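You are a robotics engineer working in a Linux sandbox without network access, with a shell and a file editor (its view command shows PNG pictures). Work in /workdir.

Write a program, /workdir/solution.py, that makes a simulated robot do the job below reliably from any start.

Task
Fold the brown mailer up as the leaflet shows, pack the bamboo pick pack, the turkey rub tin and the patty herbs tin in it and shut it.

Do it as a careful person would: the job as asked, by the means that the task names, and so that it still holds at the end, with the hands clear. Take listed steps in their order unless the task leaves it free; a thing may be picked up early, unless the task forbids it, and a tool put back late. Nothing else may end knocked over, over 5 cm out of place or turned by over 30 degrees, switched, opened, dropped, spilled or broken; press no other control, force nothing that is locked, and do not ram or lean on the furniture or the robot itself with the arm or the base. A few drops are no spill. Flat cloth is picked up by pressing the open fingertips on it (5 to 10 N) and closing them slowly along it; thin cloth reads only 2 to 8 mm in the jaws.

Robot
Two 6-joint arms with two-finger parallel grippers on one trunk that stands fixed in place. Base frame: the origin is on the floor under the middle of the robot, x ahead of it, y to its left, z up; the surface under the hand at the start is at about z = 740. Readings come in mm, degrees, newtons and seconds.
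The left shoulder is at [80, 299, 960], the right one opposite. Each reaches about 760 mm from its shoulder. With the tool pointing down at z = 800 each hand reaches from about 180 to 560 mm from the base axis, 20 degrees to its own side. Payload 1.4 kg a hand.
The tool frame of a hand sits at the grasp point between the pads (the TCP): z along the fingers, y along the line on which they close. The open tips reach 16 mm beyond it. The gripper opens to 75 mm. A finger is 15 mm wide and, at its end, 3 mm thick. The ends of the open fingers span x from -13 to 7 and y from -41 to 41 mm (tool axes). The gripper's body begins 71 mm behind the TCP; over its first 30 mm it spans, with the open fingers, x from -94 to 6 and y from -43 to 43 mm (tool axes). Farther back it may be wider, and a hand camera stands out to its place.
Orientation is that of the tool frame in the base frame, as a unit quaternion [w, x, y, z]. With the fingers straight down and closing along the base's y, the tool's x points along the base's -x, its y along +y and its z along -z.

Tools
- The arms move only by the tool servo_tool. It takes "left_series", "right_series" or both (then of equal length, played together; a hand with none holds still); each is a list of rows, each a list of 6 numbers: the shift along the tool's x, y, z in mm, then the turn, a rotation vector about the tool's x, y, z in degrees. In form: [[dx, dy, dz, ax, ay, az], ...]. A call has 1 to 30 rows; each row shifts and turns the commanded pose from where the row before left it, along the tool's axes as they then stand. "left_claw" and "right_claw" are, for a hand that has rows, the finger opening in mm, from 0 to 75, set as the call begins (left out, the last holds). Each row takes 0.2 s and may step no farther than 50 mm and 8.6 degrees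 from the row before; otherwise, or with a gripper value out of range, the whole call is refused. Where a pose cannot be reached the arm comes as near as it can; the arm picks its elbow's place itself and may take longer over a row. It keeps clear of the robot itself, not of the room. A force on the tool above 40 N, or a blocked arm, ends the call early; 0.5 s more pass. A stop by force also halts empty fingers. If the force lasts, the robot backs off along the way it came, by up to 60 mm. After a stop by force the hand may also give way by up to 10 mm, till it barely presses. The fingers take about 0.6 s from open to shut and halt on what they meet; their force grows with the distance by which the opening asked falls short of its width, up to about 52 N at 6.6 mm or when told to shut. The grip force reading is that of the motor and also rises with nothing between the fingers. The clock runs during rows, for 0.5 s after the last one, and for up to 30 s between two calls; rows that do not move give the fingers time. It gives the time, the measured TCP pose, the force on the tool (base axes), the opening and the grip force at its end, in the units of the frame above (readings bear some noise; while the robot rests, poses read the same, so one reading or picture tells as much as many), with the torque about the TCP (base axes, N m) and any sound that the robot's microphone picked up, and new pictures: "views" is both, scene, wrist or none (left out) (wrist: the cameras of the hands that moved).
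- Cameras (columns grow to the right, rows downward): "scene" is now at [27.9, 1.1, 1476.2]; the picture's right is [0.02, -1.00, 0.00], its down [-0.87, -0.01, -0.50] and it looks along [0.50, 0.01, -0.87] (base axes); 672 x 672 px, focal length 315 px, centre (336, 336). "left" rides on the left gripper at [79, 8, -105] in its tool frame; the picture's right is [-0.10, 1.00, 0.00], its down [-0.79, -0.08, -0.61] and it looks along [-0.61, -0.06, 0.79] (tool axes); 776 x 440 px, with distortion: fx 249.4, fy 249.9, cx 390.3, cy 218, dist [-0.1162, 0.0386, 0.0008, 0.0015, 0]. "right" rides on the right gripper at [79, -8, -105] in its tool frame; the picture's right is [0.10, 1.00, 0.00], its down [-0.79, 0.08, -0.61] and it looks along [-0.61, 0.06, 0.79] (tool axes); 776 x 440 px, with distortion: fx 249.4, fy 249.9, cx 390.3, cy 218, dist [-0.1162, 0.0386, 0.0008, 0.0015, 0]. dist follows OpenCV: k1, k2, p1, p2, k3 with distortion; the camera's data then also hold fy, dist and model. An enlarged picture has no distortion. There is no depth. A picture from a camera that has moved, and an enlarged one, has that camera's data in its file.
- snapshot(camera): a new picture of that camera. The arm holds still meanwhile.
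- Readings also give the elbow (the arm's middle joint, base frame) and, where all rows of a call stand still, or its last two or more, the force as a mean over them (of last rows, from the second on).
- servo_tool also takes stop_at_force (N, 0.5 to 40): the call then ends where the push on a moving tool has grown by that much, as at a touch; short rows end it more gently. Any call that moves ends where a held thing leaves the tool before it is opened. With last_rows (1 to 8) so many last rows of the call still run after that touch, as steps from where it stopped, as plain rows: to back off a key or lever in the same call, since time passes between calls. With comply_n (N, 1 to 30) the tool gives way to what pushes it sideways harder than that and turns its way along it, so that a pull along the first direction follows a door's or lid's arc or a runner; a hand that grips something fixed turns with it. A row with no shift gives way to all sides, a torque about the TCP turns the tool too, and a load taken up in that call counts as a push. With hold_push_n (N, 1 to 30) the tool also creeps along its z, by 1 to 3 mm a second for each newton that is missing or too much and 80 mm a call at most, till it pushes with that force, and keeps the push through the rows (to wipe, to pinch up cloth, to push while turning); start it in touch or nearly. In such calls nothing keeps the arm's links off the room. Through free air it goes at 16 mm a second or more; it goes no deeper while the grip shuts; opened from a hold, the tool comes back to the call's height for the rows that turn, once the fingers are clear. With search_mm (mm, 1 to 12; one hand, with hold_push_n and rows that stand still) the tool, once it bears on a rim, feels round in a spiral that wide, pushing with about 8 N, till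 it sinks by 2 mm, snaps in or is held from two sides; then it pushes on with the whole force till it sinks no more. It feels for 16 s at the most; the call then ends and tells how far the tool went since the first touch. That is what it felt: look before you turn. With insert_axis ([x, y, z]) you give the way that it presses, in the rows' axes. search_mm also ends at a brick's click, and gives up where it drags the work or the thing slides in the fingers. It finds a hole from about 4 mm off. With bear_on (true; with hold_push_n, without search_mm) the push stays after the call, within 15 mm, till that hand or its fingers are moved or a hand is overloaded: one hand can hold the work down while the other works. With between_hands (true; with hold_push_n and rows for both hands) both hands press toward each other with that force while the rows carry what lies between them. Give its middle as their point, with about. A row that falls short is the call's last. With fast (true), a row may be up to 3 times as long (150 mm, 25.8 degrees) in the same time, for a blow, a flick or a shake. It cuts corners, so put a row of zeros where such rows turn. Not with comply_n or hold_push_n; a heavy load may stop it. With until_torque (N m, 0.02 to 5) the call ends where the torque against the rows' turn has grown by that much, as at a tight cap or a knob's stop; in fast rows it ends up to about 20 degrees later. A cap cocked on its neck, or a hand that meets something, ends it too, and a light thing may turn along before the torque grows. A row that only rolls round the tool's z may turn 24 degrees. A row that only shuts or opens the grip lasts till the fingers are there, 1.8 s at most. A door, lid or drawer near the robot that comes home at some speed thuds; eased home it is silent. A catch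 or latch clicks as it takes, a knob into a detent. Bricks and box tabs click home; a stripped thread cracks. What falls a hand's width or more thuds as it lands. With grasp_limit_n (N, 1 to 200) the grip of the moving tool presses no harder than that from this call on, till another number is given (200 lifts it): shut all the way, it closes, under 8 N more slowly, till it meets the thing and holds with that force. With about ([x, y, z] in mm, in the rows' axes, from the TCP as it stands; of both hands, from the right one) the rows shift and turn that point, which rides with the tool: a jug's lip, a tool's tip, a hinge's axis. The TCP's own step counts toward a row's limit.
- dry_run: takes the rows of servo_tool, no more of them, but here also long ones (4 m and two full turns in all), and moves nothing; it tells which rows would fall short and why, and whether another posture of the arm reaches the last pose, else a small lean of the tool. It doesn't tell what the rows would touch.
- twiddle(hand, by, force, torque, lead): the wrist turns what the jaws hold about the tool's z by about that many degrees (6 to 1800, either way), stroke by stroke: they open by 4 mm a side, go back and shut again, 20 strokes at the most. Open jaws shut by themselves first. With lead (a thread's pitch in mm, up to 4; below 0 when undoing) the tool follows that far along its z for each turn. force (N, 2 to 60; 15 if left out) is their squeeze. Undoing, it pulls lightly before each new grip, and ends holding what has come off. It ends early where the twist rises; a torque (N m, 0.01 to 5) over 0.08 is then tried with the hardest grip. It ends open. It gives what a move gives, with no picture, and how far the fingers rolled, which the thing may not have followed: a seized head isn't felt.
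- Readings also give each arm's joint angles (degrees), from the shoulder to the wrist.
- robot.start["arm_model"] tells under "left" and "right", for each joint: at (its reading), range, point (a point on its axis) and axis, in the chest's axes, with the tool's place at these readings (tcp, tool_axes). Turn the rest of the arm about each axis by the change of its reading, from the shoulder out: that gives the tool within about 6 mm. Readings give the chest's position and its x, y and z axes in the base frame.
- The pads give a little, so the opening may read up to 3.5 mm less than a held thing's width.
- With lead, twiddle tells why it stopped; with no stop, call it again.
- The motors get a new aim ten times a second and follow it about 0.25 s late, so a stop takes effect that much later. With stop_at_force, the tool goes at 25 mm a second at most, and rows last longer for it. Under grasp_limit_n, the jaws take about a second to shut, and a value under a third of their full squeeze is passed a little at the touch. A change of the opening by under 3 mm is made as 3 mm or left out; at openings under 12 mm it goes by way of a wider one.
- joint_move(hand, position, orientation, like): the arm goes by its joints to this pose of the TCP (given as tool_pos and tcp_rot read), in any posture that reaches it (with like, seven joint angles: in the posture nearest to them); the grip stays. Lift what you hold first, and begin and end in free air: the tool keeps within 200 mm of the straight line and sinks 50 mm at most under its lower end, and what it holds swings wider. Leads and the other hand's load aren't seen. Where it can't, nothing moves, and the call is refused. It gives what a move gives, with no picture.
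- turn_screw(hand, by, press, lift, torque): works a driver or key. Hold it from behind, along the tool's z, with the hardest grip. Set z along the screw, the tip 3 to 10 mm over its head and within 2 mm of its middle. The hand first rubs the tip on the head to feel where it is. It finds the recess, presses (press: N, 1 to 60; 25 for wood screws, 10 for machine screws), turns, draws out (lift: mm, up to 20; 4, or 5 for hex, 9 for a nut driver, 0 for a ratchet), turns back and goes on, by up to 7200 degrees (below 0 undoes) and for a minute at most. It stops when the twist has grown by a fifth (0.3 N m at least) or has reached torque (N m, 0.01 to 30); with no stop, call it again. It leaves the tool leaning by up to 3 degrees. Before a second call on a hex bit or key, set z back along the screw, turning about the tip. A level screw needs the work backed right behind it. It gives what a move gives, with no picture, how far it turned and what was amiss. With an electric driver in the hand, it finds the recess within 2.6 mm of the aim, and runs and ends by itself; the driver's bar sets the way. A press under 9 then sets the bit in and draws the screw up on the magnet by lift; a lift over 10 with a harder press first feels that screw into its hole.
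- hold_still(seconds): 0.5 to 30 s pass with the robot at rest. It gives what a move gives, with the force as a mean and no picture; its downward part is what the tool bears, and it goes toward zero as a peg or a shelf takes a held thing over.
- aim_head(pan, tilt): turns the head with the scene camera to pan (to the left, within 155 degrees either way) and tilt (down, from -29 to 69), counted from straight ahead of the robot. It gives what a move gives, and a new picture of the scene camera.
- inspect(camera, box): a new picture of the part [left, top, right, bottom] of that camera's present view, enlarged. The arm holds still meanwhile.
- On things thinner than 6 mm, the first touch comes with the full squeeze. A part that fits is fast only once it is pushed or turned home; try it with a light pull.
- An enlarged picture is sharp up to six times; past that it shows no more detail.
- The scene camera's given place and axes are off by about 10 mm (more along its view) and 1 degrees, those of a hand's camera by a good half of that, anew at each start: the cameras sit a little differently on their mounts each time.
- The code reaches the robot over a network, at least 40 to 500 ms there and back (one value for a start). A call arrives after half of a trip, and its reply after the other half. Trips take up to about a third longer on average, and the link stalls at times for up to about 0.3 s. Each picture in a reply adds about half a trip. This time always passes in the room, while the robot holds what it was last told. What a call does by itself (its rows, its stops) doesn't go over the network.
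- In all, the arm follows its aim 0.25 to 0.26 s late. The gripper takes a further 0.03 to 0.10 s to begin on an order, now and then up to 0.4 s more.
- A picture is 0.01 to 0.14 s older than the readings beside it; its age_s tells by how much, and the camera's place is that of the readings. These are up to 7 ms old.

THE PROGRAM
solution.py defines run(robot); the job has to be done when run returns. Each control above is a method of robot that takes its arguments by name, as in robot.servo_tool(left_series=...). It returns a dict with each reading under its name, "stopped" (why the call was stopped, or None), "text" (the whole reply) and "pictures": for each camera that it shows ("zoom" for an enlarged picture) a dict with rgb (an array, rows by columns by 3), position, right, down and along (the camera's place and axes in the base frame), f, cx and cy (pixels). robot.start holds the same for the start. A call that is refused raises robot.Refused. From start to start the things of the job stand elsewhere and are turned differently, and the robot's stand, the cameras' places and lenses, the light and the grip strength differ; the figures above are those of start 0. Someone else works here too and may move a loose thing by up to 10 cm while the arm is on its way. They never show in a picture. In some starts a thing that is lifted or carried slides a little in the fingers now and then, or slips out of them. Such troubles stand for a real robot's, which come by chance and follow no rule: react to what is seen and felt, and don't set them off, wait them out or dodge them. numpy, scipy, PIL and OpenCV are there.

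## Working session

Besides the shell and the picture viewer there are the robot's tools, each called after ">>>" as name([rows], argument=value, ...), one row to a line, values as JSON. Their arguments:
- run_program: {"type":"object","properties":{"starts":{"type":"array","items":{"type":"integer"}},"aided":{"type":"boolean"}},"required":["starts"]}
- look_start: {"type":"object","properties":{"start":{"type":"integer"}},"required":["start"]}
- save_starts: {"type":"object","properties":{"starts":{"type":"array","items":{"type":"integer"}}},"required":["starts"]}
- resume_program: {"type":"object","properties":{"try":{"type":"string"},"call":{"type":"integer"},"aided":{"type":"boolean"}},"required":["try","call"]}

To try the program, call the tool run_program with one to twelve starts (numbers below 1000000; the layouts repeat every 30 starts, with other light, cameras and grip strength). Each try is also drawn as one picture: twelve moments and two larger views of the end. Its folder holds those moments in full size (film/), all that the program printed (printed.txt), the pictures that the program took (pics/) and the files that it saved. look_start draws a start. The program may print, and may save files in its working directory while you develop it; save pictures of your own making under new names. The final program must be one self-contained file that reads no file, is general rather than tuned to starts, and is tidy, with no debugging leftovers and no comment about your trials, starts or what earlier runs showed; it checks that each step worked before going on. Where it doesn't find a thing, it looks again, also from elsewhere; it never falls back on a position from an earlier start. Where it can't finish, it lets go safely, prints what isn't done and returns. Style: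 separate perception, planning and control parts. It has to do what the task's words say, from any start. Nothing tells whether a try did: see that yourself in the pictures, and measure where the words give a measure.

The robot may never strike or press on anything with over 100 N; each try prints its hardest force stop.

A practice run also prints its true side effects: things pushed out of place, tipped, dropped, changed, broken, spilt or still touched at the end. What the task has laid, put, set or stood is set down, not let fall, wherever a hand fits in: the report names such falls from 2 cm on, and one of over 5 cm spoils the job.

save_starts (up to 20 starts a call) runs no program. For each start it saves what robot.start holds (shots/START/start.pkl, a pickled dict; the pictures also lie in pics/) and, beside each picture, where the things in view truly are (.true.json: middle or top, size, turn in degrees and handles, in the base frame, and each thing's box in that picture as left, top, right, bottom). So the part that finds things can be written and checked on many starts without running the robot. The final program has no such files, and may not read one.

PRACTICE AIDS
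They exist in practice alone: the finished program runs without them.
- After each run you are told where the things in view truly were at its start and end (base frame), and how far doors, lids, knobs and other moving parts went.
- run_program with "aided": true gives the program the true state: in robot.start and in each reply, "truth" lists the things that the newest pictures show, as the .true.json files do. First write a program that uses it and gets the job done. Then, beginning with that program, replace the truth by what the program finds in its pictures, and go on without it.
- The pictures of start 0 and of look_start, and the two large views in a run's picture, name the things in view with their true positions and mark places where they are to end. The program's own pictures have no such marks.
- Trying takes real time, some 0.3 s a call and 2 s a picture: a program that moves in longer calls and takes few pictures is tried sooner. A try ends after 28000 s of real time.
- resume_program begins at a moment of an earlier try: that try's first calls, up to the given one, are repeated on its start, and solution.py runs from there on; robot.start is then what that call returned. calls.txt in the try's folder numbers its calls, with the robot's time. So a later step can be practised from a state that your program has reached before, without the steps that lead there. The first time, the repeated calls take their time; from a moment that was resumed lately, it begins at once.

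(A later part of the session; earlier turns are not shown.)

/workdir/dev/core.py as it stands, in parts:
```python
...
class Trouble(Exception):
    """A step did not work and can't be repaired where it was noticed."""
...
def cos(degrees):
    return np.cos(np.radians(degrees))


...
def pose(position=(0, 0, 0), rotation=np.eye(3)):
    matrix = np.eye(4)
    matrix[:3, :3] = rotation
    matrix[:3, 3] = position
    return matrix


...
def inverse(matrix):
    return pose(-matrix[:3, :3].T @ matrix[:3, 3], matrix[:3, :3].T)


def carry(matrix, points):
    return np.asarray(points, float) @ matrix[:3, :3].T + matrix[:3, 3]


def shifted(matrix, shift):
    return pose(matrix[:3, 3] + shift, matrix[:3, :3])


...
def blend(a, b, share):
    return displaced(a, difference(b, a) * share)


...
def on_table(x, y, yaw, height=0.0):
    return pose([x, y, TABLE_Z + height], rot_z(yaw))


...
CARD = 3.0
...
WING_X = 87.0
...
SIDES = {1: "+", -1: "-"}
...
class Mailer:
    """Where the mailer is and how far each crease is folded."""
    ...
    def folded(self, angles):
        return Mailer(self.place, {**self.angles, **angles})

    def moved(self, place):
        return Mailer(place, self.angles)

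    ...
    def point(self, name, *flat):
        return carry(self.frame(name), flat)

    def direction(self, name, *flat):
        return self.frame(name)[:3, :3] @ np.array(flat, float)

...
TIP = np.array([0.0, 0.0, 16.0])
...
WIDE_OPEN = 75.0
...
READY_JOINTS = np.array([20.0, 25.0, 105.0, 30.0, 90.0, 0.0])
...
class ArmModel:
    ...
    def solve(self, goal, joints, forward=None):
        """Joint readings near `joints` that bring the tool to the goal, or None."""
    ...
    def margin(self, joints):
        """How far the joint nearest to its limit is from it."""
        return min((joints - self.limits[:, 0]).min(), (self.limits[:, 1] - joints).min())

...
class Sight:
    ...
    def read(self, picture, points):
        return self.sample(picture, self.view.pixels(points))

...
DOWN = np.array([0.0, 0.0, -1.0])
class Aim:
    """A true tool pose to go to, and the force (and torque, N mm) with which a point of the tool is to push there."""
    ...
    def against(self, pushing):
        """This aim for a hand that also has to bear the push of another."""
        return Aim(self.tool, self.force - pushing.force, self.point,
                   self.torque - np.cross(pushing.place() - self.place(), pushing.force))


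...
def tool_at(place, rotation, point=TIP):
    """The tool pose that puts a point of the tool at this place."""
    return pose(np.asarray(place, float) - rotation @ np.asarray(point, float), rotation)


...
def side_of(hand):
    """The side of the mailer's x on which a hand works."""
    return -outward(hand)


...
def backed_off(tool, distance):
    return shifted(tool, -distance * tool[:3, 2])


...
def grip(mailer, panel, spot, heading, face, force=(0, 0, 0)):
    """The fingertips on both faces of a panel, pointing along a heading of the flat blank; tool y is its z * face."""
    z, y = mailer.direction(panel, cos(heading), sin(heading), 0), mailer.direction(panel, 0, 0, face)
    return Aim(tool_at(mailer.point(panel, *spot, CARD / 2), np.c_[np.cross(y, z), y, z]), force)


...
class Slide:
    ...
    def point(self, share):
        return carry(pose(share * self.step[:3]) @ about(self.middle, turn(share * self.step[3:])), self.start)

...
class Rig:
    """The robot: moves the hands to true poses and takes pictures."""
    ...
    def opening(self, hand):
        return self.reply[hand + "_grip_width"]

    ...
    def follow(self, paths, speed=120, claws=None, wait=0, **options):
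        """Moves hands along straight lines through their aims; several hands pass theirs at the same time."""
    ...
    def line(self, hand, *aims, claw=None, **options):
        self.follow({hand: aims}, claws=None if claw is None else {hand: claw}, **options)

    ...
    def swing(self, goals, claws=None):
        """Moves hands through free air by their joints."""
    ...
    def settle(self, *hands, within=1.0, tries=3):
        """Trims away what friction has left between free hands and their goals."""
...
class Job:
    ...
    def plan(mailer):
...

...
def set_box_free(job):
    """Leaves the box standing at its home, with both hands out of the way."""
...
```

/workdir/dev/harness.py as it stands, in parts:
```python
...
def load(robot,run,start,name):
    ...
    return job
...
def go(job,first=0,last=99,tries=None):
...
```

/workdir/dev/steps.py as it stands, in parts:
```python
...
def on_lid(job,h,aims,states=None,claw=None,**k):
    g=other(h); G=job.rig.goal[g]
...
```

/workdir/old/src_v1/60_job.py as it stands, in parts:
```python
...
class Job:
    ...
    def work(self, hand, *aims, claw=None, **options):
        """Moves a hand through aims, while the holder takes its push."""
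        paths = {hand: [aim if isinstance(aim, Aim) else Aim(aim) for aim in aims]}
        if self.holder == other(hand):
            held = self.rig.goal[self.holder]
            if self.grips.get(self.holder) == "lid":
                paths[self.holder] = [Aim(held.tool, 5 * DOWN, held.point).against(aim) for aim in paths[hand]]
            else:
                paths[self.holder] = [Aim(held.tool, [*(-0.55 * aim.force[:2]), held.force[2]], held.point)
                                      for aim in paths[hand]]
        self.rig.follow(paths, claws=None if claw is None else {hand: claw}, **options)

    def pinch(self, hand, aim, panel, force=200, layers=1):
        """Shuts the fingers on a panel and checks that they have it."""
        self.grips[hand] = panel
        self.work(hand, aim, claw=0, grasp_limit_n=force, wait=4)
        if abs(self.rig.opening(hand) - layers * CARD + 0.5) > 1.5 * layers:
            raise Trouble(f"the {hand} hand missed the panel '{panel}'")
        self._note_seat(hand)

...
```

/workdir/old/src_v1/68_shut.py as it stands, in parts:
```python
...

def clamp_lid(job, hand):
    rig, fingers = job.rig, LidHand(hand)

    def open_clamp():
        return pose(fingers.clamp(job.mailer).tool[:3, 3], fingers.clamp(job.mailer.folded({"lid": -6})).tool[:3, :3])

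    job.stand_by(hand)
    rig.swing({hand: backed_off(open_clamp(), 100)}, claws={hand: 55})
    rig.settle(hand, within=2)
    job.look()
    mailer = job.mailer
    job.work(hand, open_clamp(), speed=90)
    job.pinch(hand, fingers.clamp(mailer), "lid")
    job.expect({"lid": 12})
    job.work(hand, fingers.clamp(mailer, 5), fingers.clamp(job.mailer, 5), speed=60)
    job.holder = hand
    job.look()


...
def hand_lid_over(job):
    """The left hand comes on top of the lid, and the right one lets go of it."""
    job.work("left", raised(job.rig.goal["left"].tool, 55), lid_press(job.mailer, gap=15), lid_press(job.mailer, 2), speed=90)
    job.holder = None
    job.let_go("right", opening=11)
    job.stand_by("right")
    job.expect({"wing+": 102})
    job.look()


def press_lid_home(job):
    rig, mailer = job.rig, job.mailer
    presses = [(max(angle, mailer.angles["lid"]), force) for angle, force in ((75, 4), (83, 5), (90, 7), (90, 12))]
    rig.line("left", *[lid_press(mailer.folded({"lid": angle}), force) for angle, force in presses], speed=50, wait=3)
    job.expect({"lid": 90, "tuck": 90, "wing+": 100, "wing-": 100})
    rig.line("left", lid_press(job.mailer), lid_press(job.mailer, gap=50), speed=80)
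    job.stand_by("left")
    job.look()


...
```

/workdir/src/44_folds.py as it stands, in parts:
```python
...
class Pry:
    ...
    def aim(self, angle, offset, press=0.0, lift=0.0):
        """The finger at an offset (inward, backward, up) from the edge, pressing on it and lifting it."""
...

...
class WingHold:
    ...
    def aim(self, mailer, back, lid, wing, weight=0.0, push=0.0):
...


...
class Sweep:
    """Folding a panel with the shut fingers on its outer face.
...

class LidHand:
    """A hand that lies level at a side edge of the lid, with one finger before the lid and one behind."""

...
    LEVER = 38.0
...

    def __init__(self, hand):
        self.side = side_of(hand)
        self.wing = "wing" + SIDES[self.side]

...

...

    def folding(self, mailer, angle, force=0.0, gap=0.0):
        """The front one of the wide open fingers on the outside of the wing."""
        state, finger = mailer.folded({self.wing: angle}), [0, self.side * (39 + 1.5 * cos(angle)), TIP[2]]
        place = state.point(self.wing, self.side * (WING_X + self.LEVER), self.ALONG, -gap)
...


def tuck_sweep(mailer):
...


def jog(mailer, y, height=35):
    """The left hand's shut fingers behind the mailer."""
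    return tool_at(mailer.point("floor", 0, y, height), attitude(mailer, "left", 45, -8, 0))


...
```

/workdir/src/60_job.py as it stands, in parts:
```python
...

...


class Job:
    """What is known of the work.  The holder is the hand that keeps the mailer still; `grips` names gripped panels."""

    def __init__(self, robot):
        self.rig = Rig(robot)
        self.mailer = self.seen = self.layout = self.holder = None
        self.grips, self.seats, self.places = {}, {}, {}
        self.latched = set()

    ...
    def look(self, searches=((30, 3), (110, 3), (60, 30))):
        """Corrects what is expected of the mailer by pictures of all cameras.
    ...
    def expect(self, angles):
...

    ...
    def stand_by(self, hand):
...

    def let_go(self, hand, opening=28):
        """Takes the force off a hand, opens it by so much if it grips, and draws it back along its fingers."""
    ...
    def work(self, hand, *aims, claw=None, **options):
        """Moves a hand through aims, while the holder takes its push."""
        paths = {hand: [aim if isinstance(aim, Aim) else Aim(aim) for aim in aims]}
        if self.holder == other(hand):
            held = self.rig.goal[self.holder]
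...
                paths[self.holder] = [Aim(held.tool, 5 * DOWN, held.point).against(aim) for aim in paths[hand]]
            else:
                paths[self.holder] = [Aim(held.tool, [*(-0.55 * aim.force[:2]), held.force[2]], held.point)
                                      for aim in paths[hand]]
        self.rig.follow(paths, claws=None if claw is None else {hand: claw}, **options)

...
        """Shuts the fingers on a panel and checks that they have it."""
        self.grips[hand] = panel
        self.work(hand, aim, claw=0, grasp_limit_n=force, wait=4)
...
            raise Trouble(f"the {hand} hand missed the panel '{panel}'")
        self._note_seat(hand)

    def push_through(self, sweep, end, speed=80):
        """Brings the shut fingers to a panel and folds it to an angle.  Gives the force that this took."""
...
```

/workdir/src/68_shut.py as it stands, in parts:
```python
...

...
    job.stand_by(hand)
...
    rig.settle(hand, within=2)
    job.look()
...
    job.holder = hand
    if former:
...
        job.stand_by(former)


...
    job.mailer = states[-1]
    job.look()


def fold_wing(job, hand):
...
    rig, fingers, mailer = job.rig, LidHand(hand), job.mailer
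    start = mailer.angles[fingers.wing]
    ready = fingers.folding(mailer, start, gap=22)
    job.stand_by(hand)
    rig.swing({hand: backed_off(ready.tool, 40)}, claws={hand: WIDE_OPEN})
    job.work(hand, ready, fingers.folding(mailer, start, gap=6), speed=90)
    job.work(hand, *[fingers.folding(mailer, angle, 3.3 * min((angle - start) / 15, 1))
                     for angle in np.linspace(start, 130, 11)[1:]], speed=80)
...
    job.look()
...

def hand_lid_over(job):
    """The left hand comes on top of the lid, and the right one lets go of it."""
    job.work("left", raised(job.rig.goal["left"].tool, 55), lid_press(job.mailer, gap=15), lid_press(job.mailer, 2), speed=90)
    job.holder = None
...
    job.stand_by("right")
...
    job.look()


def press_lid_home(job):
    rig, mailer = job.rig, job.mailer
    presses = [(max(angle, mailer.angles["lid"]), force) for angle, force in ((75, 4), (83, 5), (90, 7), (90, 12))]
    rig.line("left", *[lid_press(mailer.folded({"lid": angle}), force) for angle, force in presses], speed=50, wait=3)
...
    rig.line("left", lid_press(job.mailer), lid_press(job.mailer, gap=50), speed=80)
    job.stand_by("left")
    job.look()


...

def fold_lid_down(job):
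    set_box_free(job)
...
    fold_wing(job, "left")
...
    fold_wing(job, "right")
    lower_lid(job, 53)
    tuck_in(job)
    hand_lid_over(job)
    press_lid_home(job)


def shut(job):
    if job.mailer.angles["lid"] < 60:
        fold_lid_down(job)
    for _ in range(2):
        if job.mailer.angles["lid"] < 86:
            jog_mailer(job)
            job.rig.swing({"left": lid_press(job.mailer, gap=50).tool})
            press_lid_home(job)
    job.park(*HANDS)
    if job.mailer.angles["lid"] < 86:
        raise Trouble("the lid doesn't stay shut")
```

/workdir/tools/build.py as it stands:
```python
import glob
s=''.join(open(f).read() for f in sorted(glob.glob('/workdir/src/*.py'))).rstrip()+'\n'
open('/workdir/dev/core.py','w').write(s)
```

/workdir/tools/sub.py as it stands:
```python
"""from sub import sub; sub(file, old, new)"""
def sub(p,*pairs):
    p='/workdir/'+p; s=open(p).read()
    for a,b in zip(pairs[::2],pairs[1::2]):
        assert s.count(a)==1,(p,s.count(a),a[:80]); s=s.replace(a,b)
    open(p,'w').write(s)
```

```bash
cd /workdir && diff -rq src old/src_v1; cd tools && PYTHONPATH=. python3 - <<'E'
from sub import sub
s=open('/workdir/src/44_folds.py').read()
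a=s.index('class LidHand:'); b=s.index('def jog(')
new='''class LidHand:
    """A hand that lies level at a side edge of the lid, with one finger before the lid and one behind."""

    ALONG = 174.0
    LEVER = 38.0
    LOOSE = 15.5

    def __init__(self, hand):
        self.side = side_of(hand)
        self.wing = "wing" + SIDES[self.side]

    def on_tuck(self, mailer, weight=0.0):
        """The fingers on both faces of the tuck flap.  They bear on its crease."""
        tool = grip(mailer, "tuck", (self.side * 66, 257), 90 + 115 * self.side, -self.side).tool
        return Aim(tool, weight * DOWN, carry(inverse(tool), mailer.point("lid", self.side * 45, 229, CARD / 2)))

    def on_edge(self, mailer, weight=0.0, inward=0.0):
        """The fingers loosely round the lid and its wing; a wing that is pinched flat would keep too sharp a fold."""
        tool = grip(mailer, "lid", (self.side * 64, self.ALONG), 90 + 110 * self.side, self.side).tool
        return Aim(shifted(tool, mailer.direction("lid", 0, 0, (self.LOOSE - CARD) / 2)),
                   weight * DOWN + mailer.direction("lid", -self.side * inward, 0, 0))

    def folding(self, mailer, angle, force=0.0, gap=0.0):
        """The front one of the wide open fingers on the outside of the wing."""
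        state, finger = mailer.folded({self.wing: angle}), [0, self.side * (39 + 1.5 * cos(angle)), TIP[2]]
        place = state.point(self.wing, self.side * (WING_X + self.LEVER), self.ALONG, -gap)
        return Aim(tool_at(place, self.on_edge(state).tool[:3, :3], finger), state.direction(self.wing, 0, 0, force), finger)


def tuck_sweep(mailer):
    return Sweep(mailer, "left", "tuck", (25, 268), [(0, 35, 0, 0), (60, 35, 15, 0), (120, 30, 42, 0)], [(0, 250)])


'''
open('/workdir/src/44_folds.py','w').write(s[:a]+new+s[b:])

s=open('/workdir/src/68_shut.py').read()
a=s.index('def clamp_lid'); b=s.index('def hand_lid_over')
new='''def hold_tuck(job, hand):
    """Makes a hand the holder, by the tuck flap; the other one lets go."""
    rig, fingers, former = job.rig, LidHand(hand), job.holder
    job.stand_by(hand)
    rig.swing({hand: backed_off(fingers.on_tuck(job.mailer).tool, 90)}, claws={hand: 45})
    rig.settle(hand, within=2)
    job.look()
    job.work(hand, fingers.on_tuck(job.mailer), speed=90)
    job.pinch(hand, fingers.on_tuck(job.mailer), "tuck")
    paths = {former: [rig.goal[former].tool]} if former else {}
    rig.follow({hand: [fingers.on_tuck(job.mailer, 5)], **paths}, speed=60)
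    job.holder = hand
    if former:
        job.let_go(former, opening=30)
        job.stand_by(former)


def crease_tuck(job):
    """The holder stands the lid up and folds the tuck flap once, so that it gives more easily later."""
    states = [job.mailer.folded({"lid": 10, "tuck": angle}) for angle in (30, 60, 90, 112, 80, 52)]
    job.rig.line(job.holder, *[LidHand(job.holder).on_tuck(state, 5) for state in states], speed=70)
    job.mailer = states[-1]
    job.look()


def fold_wing(job, hand):
    """Rolls a wing toward the lid with one finger, and closes the fingers loosely on both."""
    rig, fingers, mailer = job.rig, LidHand(hand), job.mailer
    start = mailer.angles[fingers.wing]
    ready = fingers.folding(mailer, start, gap=22)
    job.stand_by(hand)
    rig.swing({hand: backed_off(ready.tool, 40)}, claws={hand: WIDE_OPEN})
    job.work(hand, ready, fingers.folding(mailer, start, gap=6), speed=90)
    job.work(hand, *[fingers.folding(mailer, angle, 3.3 * min((angle - start) / 15, 1))
                     for angle in np.linspace(start, 130, 11)[1:]], speed=80)
    job.work(hand, fingers.on_edge(mailer, inward=2), claw=45, speed=40, wait=1)
    job.grips[hand] = LID_EDGE
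    job.work(hand, fingers.on_edge(mailer, inward=2), claw=fingers.LOOSE, wait=3)
    job.work(hand, fingers.on_edge(mailer))
    job.expect({fingers.wing: 162})
    job.look()
    if job.mailer.angles[fingers.wing] < 145:
        raise Trouble(f"the {hand} wing has slipped from the finger")


def lower_lid(job, angle):
    """Both hands lower the lid part of the way, and slide the mailer to where the right wrist can go on."""
    mailer, place = job.mailer, on_table(480, 0, -82)
    states = [mailer.moved(blend(mailer.place, place, share)).folded({"lid": (1 - share) * mailer.angles["lid"] + share * angle})
              for share in np.linspace(0, 1, 6)[1:]]
    job.rig.follow({"left": [LidHand("left").on_tuck(state, 2) for state in states],
                    "right": [LidHand("right").on_edge(state, 2.5) for state in states]}, speed=70)
    job.mailer = states[-1]
    job.rig.follow({"left": [job.rig.tool("left")], "right": [LidHand("right").on_edge(job.mailer, 4)]})
    job.holder = "right"
    job.let_go("left", opening=25)
    job.look()


def tuck_in(job):
    """The left hand folds the tuck flap under the lid, and the right one lowers it behind the front wall."""
    rig, mailer = job.rig, job.mailer
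    force = job.push_through(tuck_sweep(mailer), 116, speed=70)
    states = [mailer.folded({"lid": angle}) for angle in np.linspace(mailer.angles["lid"], 66, 4)[1:]]
    pushes = [tuck_sweep(state).aim(116, force) for state in states]
    rig.follow({"left": pushes, "right": [LidHand("right").on_edge(state, 5).against(push) for state, push in zip(states, pushes)]},
               speed=50)
    job.mailer = states[-1].folded({"tuck": 102})
    job.work("left", tuck_sweep(job.mailer).aim(108, 1), tuck_sweep(job.mailer).aim(100, gap=15), speed=70)
    job.look()


'''
s=s[:a]+new+s[b:]
a=s.index('def fold_lid_down'); b=s.index('def shut(')
s=s[:a]+'''def fold_lid_down(job):
    set_box_free(job)
    hold_tuck(job, "right")
    crease_tuck(job)
    fold_wing(job, "left")
    job.let_go("left", opening=15)
    job.expect({"wing-": 93})
    hold_tuck(job, "left")
    fold_wing(job, "right")
    lower_lid(job, 53)
    tuck_in(job)
    hand_lid_over(job)
    press_lid_home(job)


'''+s[b:]
s=s.replace('job.let_go("right", opening=11)','job.let_go("right", opening=3)').replace('job.expect({"wing+": 102})','job.expect({"wing+": 93})').replace('"wing+": 100, "wing-": 100','"wing+": 93, "wing-": 93')
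open('/workdir/src/68_shut.py','w').write(s)
sub('src/60_job.py','if self.grips.get(self.holder) == "lid":','if self.grips.get(self.holder) in ("tuck", LID_EDGE):',
 'class Job:','LID_EDGE = "lid and wing"\n\n\nclass Job:',
 'def pinch(self, hand, aim, panel, force=200, layers=1):','def pinch(self, hand, aim, panel, force=200):',
 'if abs(self.rig.opening(hand) - layers * CARD + 0.5) > 1.5 * layers:','if abs(self.rig.opening(hand) - CARD + 0.5) > 1.5:')
E
cd .. && python3 tools/build.py && CHECK=1 CL=6 python3 tools/mock.py 13 1 12 2>&1 | grep -E 'shut|fold_lid|^13|Err|tuck|FAIL' | cut -c1-260
```

```text
130 fold_side:2279>roll_side_wall:2250 r:inner+=-2f+
134 fold_side:2279>roll_side_wall:2254>press_tabs_home:2235 r:back_ear+=4f- r:front_ear+=3f-
135 fold_side:2279>roll_side_wall:2254>press_tabs_home:2237 r:back_ear+=4f- r:front_ear+=-1f-
136 fold_side:2279>roll_side_wall:2254>press_tabs_home:2237 r:back_ear+=3f- r:front_ear+=-1f-
230 shut:2532>fold_lid_down:2517>hold_tuck:2415  JOINT=-10[[-4.0, 62.0, 42.0, 98.0, 26.0, 82.0]]
FAILED 12 shut the lid
13 462 s 233 calls i[ 455. -416.] i[510. 432.] B[380.   0.]-90 cal14 Trying to shut the lid: the right hand can't reach [ 529. -162.  980.]
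```

```bash
cd /workdir && cat > /tmp/scan.py <<'E'
import sys,pickle; sys.path.insert(0,'/workdir/dev')
import vis
from core import *
np.set_printoptions(precision=0,suppress=True)
st=pickle.load(open('/workdir/shots/13/start.pkl','rb'))
class R: start=st
rig=Rig(R); print([j['range'] for j in st['arm_model']['right']['joints']] if 'joints' in st['arm_model']['right'] else st['arm_model']['right'].keys())
h='right'; side=1; arm=rig.arms[h]
for face in (-1,1):
  for slant in (-20,0,20,35,50,70,90):
    o=''
    for x,yaw,lid,tuck,back in ((435,-90,-13,0,90),(435,-90,-13,0,0),(435,-90,10,0,0),(435,-90,10,52,0),(435,-90,10,52,90),(435,-90,10,85,0),(435,-90,10,112,0),(480,-98,53,52,0),(480,-98,53,52,75)):
        m=Mailer(on_table(x,0,yaw),dict(back=90,lid=lid,tuck=tuck))
        T=backed_off(grip(m,'tuck',(side*66,257),90+(90+slant)*side,face*side).tool,back); q=arm.solve(T,READY_JOINTS)
        o+='   --' if q is None else f' {arm.margin(q):4.0f}'
    print(face,slant,o)
E
python3 /tmp/scan.py; sed -n '/def solve/,/def body/p' src/22_arm.py | head -60
```

```text
dict_keys(['at', 'range', 'point', 'axis', 'slides', 'tcp', 'tool_axes'])
-1 -20  -121 -143 -127   --   --   --  -21    3  -33
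-1 0   -64  -78  -52   -0  -51    5    5   -0   -3
-1 20    -7   11   10   20   13   -1  -25  -25  -39
-1 35    --   16   14   21   28  -10  -38  -38  -58
-1 50    --  -23   13   20   18  -19  -49  -48  -72
-1 70    --   --    9   15   15  -26  -58  -54  -75
-1 90    --   --    2    7   -3  -25  -63  -58  -80
1 -20   -63  -40  -64 -106  -26  -15   -1 -101  -25
1 0    --    4    5    6   -8   -0   -4  -21  -25
1 20    --   18   22   31   17  -16  -40  -41  -60
1 35    --   -0   39   28   17  -22  -49  -47  -71
1 50    --   --   44   28   16  -24  -53  -48  -70
1 70    --   --   29   36   26  -20  -54  -44  -61
1 90    --   --    9   45   37  -13  -53  -45  -66
    def solve(self, goal, joints, forward=None):
        """Joint readings near `joints` that bring the tool to the goal, or None."""
        forward = forward or self.truly
        joints = np.array(joints, float)
        scale = np.array([1, 1, 1, 200, 200, 200.0])
        for _ in range(40):
            miss = difference(goal, forward(joints))
            miss = np.r_[miss[:3], np.radians(miss[3:])] * scale
            if np.linalg.norm(miss) < 0.05:
                return joints
            jacobian = self.jacobian(joints) * scale[:, None]
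            step = np.degrees(np.linalg.solve(jacobian.T @ jacobian + 25 * np.eye(6), jacobian.T @ miss))
            joints += step * min(1.0, 20 / np.abs(step).max())
        return None

    def margin(self, joints):
        """How far the joint nearest to its limit is from it."""
        return min((joints - self.limits[:, 0]).min(), (self.limits[:, 1] - joints).min())

    def ease(self, tool):
        """The joints' margin at a tool pose; below 0 if the pose is out of reach or the camera meets the trunk."""
        joints = self.solve(tool, READY_JOINTS)
        camera = carry(tool, [90, 0, -115])
        return -1.0 if joints is None or (camera[0] < 180 and camera[2] < 950) else self.margin(joints)

    def bearing(self, place):
        """Heading and distance of a place from the shoulder."""
        offset = place[:2] - self.points[0][:2]
        return np.degrees(np.arctan2(offset[1], offset[0])), np.linalg.norm(offset)

    def yield_to(self, joints, force, point, torque=(0, 0, 0)):
        """How far the soft joints' aim must lead them for a point of the tool to push with this force."""
        return np.degrees(self.jacobian(joints, point).T @ np.r_[force, torque] / 1000 / JOINT_STIFFNESS)
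```

```bash
cd /workdir && python3 - <<'E'
s=open('/tmp/scan.py').read()
s=s.replace("h='right'; side=1","h='left'; side=-1").replace("(-20,0,20,35,50,70,90)","(10,20,30,45,60)")
a=s.index('((435,-90,-13'); b=s.index('):\n',a)
s=s[:a]+"((420,-90,12,50,0),(420,-90,12,50,80),(445,-90,12,50,0),(445,-90,12,50,80),(430,-90,12,65,0),(430,-90,12,65,80),(480,-82,42,35,0),(480,-82,42,35,70),(480,-90,42,35,0),(480,-90,42,35,70),(480,-82,53,28,0),(480,-82,53,28,70)"+s[b:]
exec(s); print(arm.limits)
E
```

```text
dict_keys(['at', 'range', 'point', 'axis', 'slides', 'tcp', 'tool_axes'])
-1 10    15    4   14    4   15    3    5    5   15    5   -3   -5
-1 20    20   14   20   14   17   13    3    1   12   15   -6  -12
-1 30    21   25   21   26   15   17    1   -5    9    9  -10  -20
-1 45    20   18   20   23   12   10   -0  -11    5   -0  -14  -33
-1 60    17   14   18   18   12    3    2   -6    4   -4  -14  -33
1 10    19    5   18    5    8    5   -7  -10    1    7  -17  -24
1 20    27   19   31   18    8   12   -6  -13    1    1  -19  -32
1 30    24   15   30   21    8    7   -4  -15   -0   -5  -19  -38
1 45    24   13   29   17   11    2    2   -8    2   -6  -14  -33
1 60    28   18   33   21   17    5   12    9    8    3   -3  -12
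[[-148.  173.]
 [ -88.  118.]
 [   2.  175.]
 [ -88.   88.]
 [   2.  178.]
 [-118.  118.]]
```

```bash
cd /workdir && cat > /tmp/scan2.py <<'E'
exec(open('/tmp/scan.py').read().split("h='right'")[0])
for x in (470,485,500):
  for yaw in (-82,-85,-88,-91):
    o=''
    for h,f,lid,tuck,back in (('right','on_edge',53,0,0),('right','on_edge',66,0,0),('right','on_edge',66,0,75),('left','on_tuck',40,35,0),('left','on_tuck',40,35,75),('left','on_tuck',44,28,0),('left','on_tuck',44,28,75)):
        m=Mailer(on_table(x,0,yaw),dict(back=90,lid=lid,tuck=tuck)); arm=rig.arms[h]
        T=backed_off(getattr(LidHand(h),f)(m).tool,back); q=arm.solve(T,READY_JOINTS)
        o+='   --' if q is None else f' {arm.margin(q):4.0f}'
    print(x,yaw,o)
E
sed -i 's/90 + 115 \* self.side, -self.side/90 + 110 * self.side, -self.side/' src/44_folds.py; python3 tools/build.py; python3 /tmp/scan2.py
```

```text
dict_keys(['at', 'range', 'point', 'axis', 'slides', 'tcp', 'tool_axes'])
470 -82    20   21   11    4    3    5    5
470 -85    24   15   14    8    9    9   11
470 -88    27   10   17   11   15   12   16
470 -91    26    6   10   15   13   17   13
485 -82    20   20   11    7    6    8    8
485 -85    23   18   14   10   11   11   14
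485 -88    27   13   17   14   17   15   17
485 -91    29    9   13   18   13   20   13
500 -82    20   20   11   10    8   11   10
500 -85    23   22   14   13   14   14   16
500 -88    26   17   17   17   17   18   17
500 -91    30   12   16   21   13   22   13
```

```bash
cd /workdir/tools && PYTHONPATH=. python3 - <<'E'
from sub import sub
sub('src/44_folds.py','''    def on_tuck(self, mailer, weight=0.0):''','''    def on_lid(self, mailer, weight=0.0):
        """The fingers on both faces of the lid, over its flat wing.  They bear on its hinge."""
        tool = grip(mailer, "lid", (self.side * 64, self.ALONG), 90 + 110 * self.side, self.side).tool
        return Aim(tool, weight * DOWN, carry(inverse(tool), mailer.point("lid", self.side * 45, 119.5, CARD / 2)))

    def on_tuck(self, mailer, weight=0.0):''',
'''        tool = grip(mailer, "lid", (self.side * 64, self.ALONG), 90 + 110 * self.side, self.side).tool
        return Aim(shifted(tool, mailer.direction("lid", 0, 0, (self.LOOSE - CARD) / 2)),
                   weight * DOWN''','''        return Aim(shifted(self.on_lid(mailer).tool, mailer.direction("lid", 0, 0, (self.LOOSE - CARD) / 2)),
                   weight * DOWN''',
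'self.on_edge(state).tool[:3, :3]','self.on_lid(state).tool[:3, :3]',
'''    return Sweep(mailer, "left", "tuck", (25, 268), [(0, 35, 0, 0), (60, 35, 15, 0), (120, 30, 42, 0)], [(0, 250)])''',
'''    leanings = [(slope - mailer.angles["lid"], inward, back, 0)
                for slope, inward, back in ((10, 35, -20), (53, 35, 0), (113, 35, 15), (173, 30, 42))]
    return Sweep(mailer, "left", "tuck", (25, 268), leanings, [(0, 250)])''')
s=open('/workdir/src/68_shut.py').read()
a=s.index('def hold_tuck'); b=s.index('def fold_wing')
s=s[:a]+'''def hold_lid(job, hand, panel, plan):
    """Makes a hand the holder, by the lid or its tuck flap, and stands the lid up; the other hand lets go."""
    rig, former = job.rig, job.holder

    def open_grip():
        mailer = job.mailer
        return pose(plan(mailer).tool[:3, 3], plan(mailer.folded({"lid": max(mailer.angles["lid"], -6)})).tool[:3, :3])

    job.stand_by(hand)
    rig.swing({hand: backed_off(open_grip(), 90)}, claws={hand: 50 if panel == "lid" else 36})
    rig.settle(hand, within=2)
    job.look()
    mailer = job.mailer
    job.work(hand, open_grip(), speed=90)
    job.pinch(hand, plan(mailer), panel)
    job.expect({"lid": 12})
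    rig.follow({hand: [plan(mailer, 5), plan(job.mailer, 5)], **({former: [rig.goal[former].tool]} if former else {})}, speed=60)
    job.holder = hand
    if former:
        job.let_go(former)
    job.look()


def crease_tuck(job):
    """Folds the tuck flap once while the lid is held firmly, so that it gives more easily later."""
    sweep, end, rest = tuck_sweep(job.mailer), 115, 50
    job.stand_by("left")
    force = job.push_through(sweep, end, speed=70)
    clear = sweep.aim(rest, gap=15)
    job.work("left", sweep.aim(95, 0.4 * force), sweep.aim(75, 0.2 * force), sweep.aim(rest), clear, backed_off(clear.tool, 50))
    job.expect({"tuck": rest})
    job.stand_by("left")
    job.look()


'''+s[b:]
a=s.index('def lower_lid'); b=s.index('def tuck_in')
s=s[:a]+'''def lower_lid(job):
    """Both hands lower the lid part of the way, and slide the mailer to where the right wrist can go on alone."""
    rig, mailer, place, right = job.rig, job.mailer, on_table(485, 0, -87), LidHand("right")
    states = [mailer.moved(blend(mailer.place, place, share)).folded(
        {crease: (1 - share) * mailer.angles[crease] + share * angle for crease, angle in (("lid", 43), ("tuck", 33))})
        for share in np.linspace(0, 1, 6)[1:]]
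    rig.follow({"left": [LidHand("left").on_tuck(state, 2) for state in states],
                "right": [right.on_edge(state, 2.5) for state in states]}, speed=70)
    rig.follow({"left": [rig.tool("left")], "right": [right.on_edge(states[-1], 4)]})
    job.mailer, job.holder = states[-1], "right"
    job.let_go("left")
    job.expect({"lid": 53})
    rig.line("right", right.on_edge(job.mailer, 4.5), speed=50)
    job.look()


'''+s[b:]
a=s.index('def fold_lid_down'); b=s.index('def shut(')
s=s[:a]+'''def fold_lid_down(job):
    set_box_free(job)
    if job.mailer.angles["wing+"] < 30:
        hold_lid(job, "right", "lid", LidHand("right").on_lid)
        if job.mailer.angles["tuck"] < 25:
            crease_tuck(job)
        fold_wing(job, "left")
        job.let_go("left", opening=12)
        job.expect({"wing-": 93})
    hold_lid(job, "left", "tuck", LidHand("left").on_tuck)
    fold_wing(job, "right")
    lower_lid(job)
    tuck_in(job)
    hand_lid_over(job)
    press_lid_home(job)


'''+s[b:]
open('/workdir/src/68_shut.py','w').write(s)
sub('src/60_job.py','in ("tuck", LID_EDGE):','in ("lid", "tuck", LID_EDGE):')
E
cd .. && python3 tools/build.py && CHECK=1 CL=6 python3 tools/mock.py 13 1 12 2>&1 | grep -E 'shut|fold_lid|^13|Err|tuck|FAIL|_lid' | sed 's/.*fold_lid_down:[0-9]*>//' | cut -c1-260
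```

```text
130 fold_side:2285>roll_side_wall:2256 r:inner+=-2f+
134 fold_side:2285>roll_side_wall:2260>press_tabs_home:2241 r:back_ear+=4f- r:front_ear+=3f-
135 fold_side:2285>roll_side_wall:2260>press_tabs_home:2243 r:back_ear+=4f- r:front_ear+=-1f-
136 fold_side:2285>roll_side_wall:2260>press_tabs_home:2243 r:back_ear+=3f- r:front_ear+=-1f-
hold_lid:2430 r:wing+=5rail
hold_lid:2431>pinch:1911 r:wing+=-2f-
hold_lid:2433 r:wing+=-0f+
FAILED 12 shut the lid
13 479 s 241 calls i[ 455. -416.] i[510. 432.] B[380.   0.]-90 cal14 Trying to shut the lid: the left hand can't reach [ 506.   58. 1005.]
```

```bash
cd /workdir && ls && cmp solution.py old/solution_v1.py && echo same && wc -l src/*.py && cat src/68_shut.py
```

```text
dev
old
pics
runs
shots
solution.py
src
start0
tools
same
    21 src/00_head.py
   117 src/10_geometry.py
   115 src/20_mailer.py
    27 src/21_items.py
   139 src/22_arm.py
   112 src/30_camera.py
   185 src/32_blank.py
    63 src/34_table.py
   245 src/36_track.py
   108 src/40_plan.py
   171 src/42_table_plan.py
   219 src/44_folds.py
   221 src/50_control.py
   183 src/60_job.py
    75 src/62_prepare.py
   286 src/64_fold.py
   125 src/66_pack.py
   150 src/68_shut.py
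    51 src/70_run.py
  2613 total
# ======================================================================================
# Steps: the lid
# ======================================================================================

def hold_lid(job, hand, panel, plan):
    """Makes a hand the holder, by the lid or its tuck flap, and stands the lid up; the other hand lets go."""
    rig, former = job.rig, job.holder

    def open_grip():
        mailer = job.mailer
        return pose(plan(mailer).tool[:3, 3], plan(mailer.folded({"lid": max(mailer.angles["lid"], -6)})).tool[:3, :3])

    job.stand_by(hand)
    rig.swing({hand: backed_off(open_grip(), 90)}, claws={hand: 50 if panel == "lid" else 36})
    rig.settle(hand, within=2)
    job.look()
    mailer = job.mailer
    job.work(hand, open_grip(), speed=90)
    job.pinch(hand, plan(mailer), panel)
    job.expect({"lid": 12})
    rig.follow({hand: [plan(mailer, 5), plan(job.mailer, 5)], **({former: [rig.goal[former].tool]} if former else {})}, speed=60)
    job.holder = hand
    if former:
        job.let_go(former)
    job.look()


def crease_tuck(job):
    """Folds the tuck flap once while the lid is held firmly, so that it gives more easily later."""
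    sweep, end, rest = tuck_sweep(job.mailer), 115, 50
    job.stand_by("left")
    force = job.push_through(sweep, end, speed=70)
    clear = sweep.aim(rest, gap=15)
    job.work("left", sweep.aim(95, 0.4 * force), sweep.aim(75, 0.2 * force), sweep.aim(rest), clear, backed_off(clear.tool, 50))
    job.expect({"tuck": rest})
    job.stand_by("left")
    job.look()


def fold_wing(job, hand):
    """Rolls a wing toward the lid with one finger, and closes the fingers loosely on both."""
    rig, fingers, mailer = job.rig, LidHand(hand), job.mailer
    start = mailer.angles[fingers.wing]
    ready = fingers.folding(mailer, start, gap=22)
    job.stand_by(hand)
    rig.swing({hand: backed_off(ready.tool, 40)}, claws={hand: WIDE_OPEN})
    job.work(hand, ready, fingers.folding(mailer, start, gap=6), speed=90)
    job.work(hand, *[fingers.folding(mailer, angle, 3.3 * min((angle - start) / 15, 1))
                     for angle in np.linspace(start, 130, 11)[1:]], speed=80)
    job.work(hand, fingers.on_edge(mailer, inward=2), claw=45, speed=40, wait=1)
    job.grips[hand] = LID_EDGE
    job.work(hand, fingers.on_edge(mailer, inward=2), claw=fingers.LOOSE, wait=3)
    job.work(hand, fingers.on_edge(mailer))
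    job.expect({fingers.wing: 162})
    job.look()
    if job.mailer.angles[fingers.wing] < 145:
        raise Trouble(f"the {hand} wing has slipped from the finger")


def lower_lid(job):
    """Both hands lower the lid part of the way, and slide the mailer to where the right wrist can go on alone."""
    rig, mailer, place, right = job.rig, job.mailer, on_table(485, 0, -87), LidHand("right")
    states = [mailer.moved(blend(mailer.place, place, share)).folded(
        {crease: (1 - share) * mailer.angles[crease] + share * angle for crease, angle in (("lid", 43), ("tuck", 33))})
        for share in np.linspace(0, 1, 6)[1:]]
    rig.follow({"left": [LidHand("left").on_tuck(state, 2) for state in states],
                "right": [right.on_edge(state, 2.5) for state in states]}, speed=70)
    rig.follow({"left": [rig.tool("left")], "right": [right.on_edge(states[-1], 4)]})
    job.mailer, job.holder = states[-1], "right"
    job.let_go("left")
    job.expect({"lid": 53})
    rig.line("right", right.on_edge(job.mailer, 4.5), speed=50)
    job.look()


def tuck_in(job):
    """The left hand folds the tuck flap under the lid, and the right one lowers it behind the front wall."""
    rig, mailer = job.rig, job.mailer
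    force = job.push_through(tuck_sweep(mailer), 116, speed=70)
    states = [mailer.folded({"lid": angle}) for angle in np.linspace(mailer.angles["lid"], 66, 4)[1:]]
    pushes = [tuck_sweep(state).aim(116, force) for state in states]
    rig.follow({"left": pushes, "right": [LidHand("right").on_edge(state, 5).against(push) for state, push in zip(states, pushes)]},
               speed=50)
    job.mailer = states[-1].folded({"tuck": 102})
    job.work("left", tuck_sweep(job.mailer).aim(108, 1), tuck_sweep(job.mailer).aim(100, gap=15), speed=70)
    job.look()


def hand_lid_over(job):
    """The left hand comes on top of the lid, and the right one lets go of it."""
    job.work("left", raised(job.rig.goal["left"].tool, 55), lid_press(job.mailer, gap=15), lid_press(job.mailer, 2), speed=90)
    job.holder = None
    job.let_go("right", opening=3)
    job.stand_by("right")
    job.expect({"wing+": 93})
    job.look()


def press_lid_home(job):
    rig, mailer = job.rig, job.mailer
    presses = [(max(angle, mailer.angles["lid"]), force) for angle, force in ((75, 4), (83, 5), (90, 7), (90, 12))]
    rig.line("left", *[lid_press(mailer.folded({"lid": angle}), force) for angle, force in presses], speed=50, wait=3)
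    job.expect({"lid": 90, "tuck": 90, "wing+": 93, "wing-": 93})
    rig.line("left", lid_press(job.mailer), lid_press(job.mailer, gap=50), speed=80)
    job.stand_by("left")
    job.look()


def jog_mailer(job):
    """Gives the mailer a few short pushes from behind, so that a tin which has crept under the tuck flap slides back."""
    rig, mailer = job.rig, job.mailer
    rig.swing({"left": jog(mailer, 85, 125)}, claws={"left": 0})
    rig.line("left", jog(mailer, 85))
    rig.line("left", *[jog(mailer, y) for y in (48, 75, 36, 63, 24, 51)], speed=200)
    rig.line("left", jog(mailer, 51, 125))
    job.mailer = mailer.moved(mailer.place @ pose([0, -38, 0]))
    job.stand_by("left")
    job.look()


def fold_lid_down(job):
    set_box_free(job)
    if job.mailer.angles["wing+"] < 30:
        hold_lid(job, "right", "lid", LidHand("right").on_lid)
        if job.mailer.angles["tuck"] < 25:
            crease_tuck(job)
        fold_wing(job, "left")
        job.let_go("left", opening=12)
        job.expect({"wing-": 93})
    hold_lid(job, "left", "tuck", LidHand("left").on_tuck)
    fold_wing(job, "right")
    lower_lid(job)
    tuck_in(job)
    hand_lid_over(job)
    press_lid_home(job)


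def shut(job):
    if job.mailer.angles["lid"] < 60:
        fold_lid_down(job)
    for _ in range(2):
        if job.mailer.angles["lid"] < 86:
            jog_mailer(job)
            job.rig.swing({"left": lid_press(job.mailer, gap=50).tool})
            press_lid_home(job)
    job.park(*HANDS)
    if job.mailer.angles["lid"] < 86:
        raise Trouble("the lid doesn't stay shut")
```

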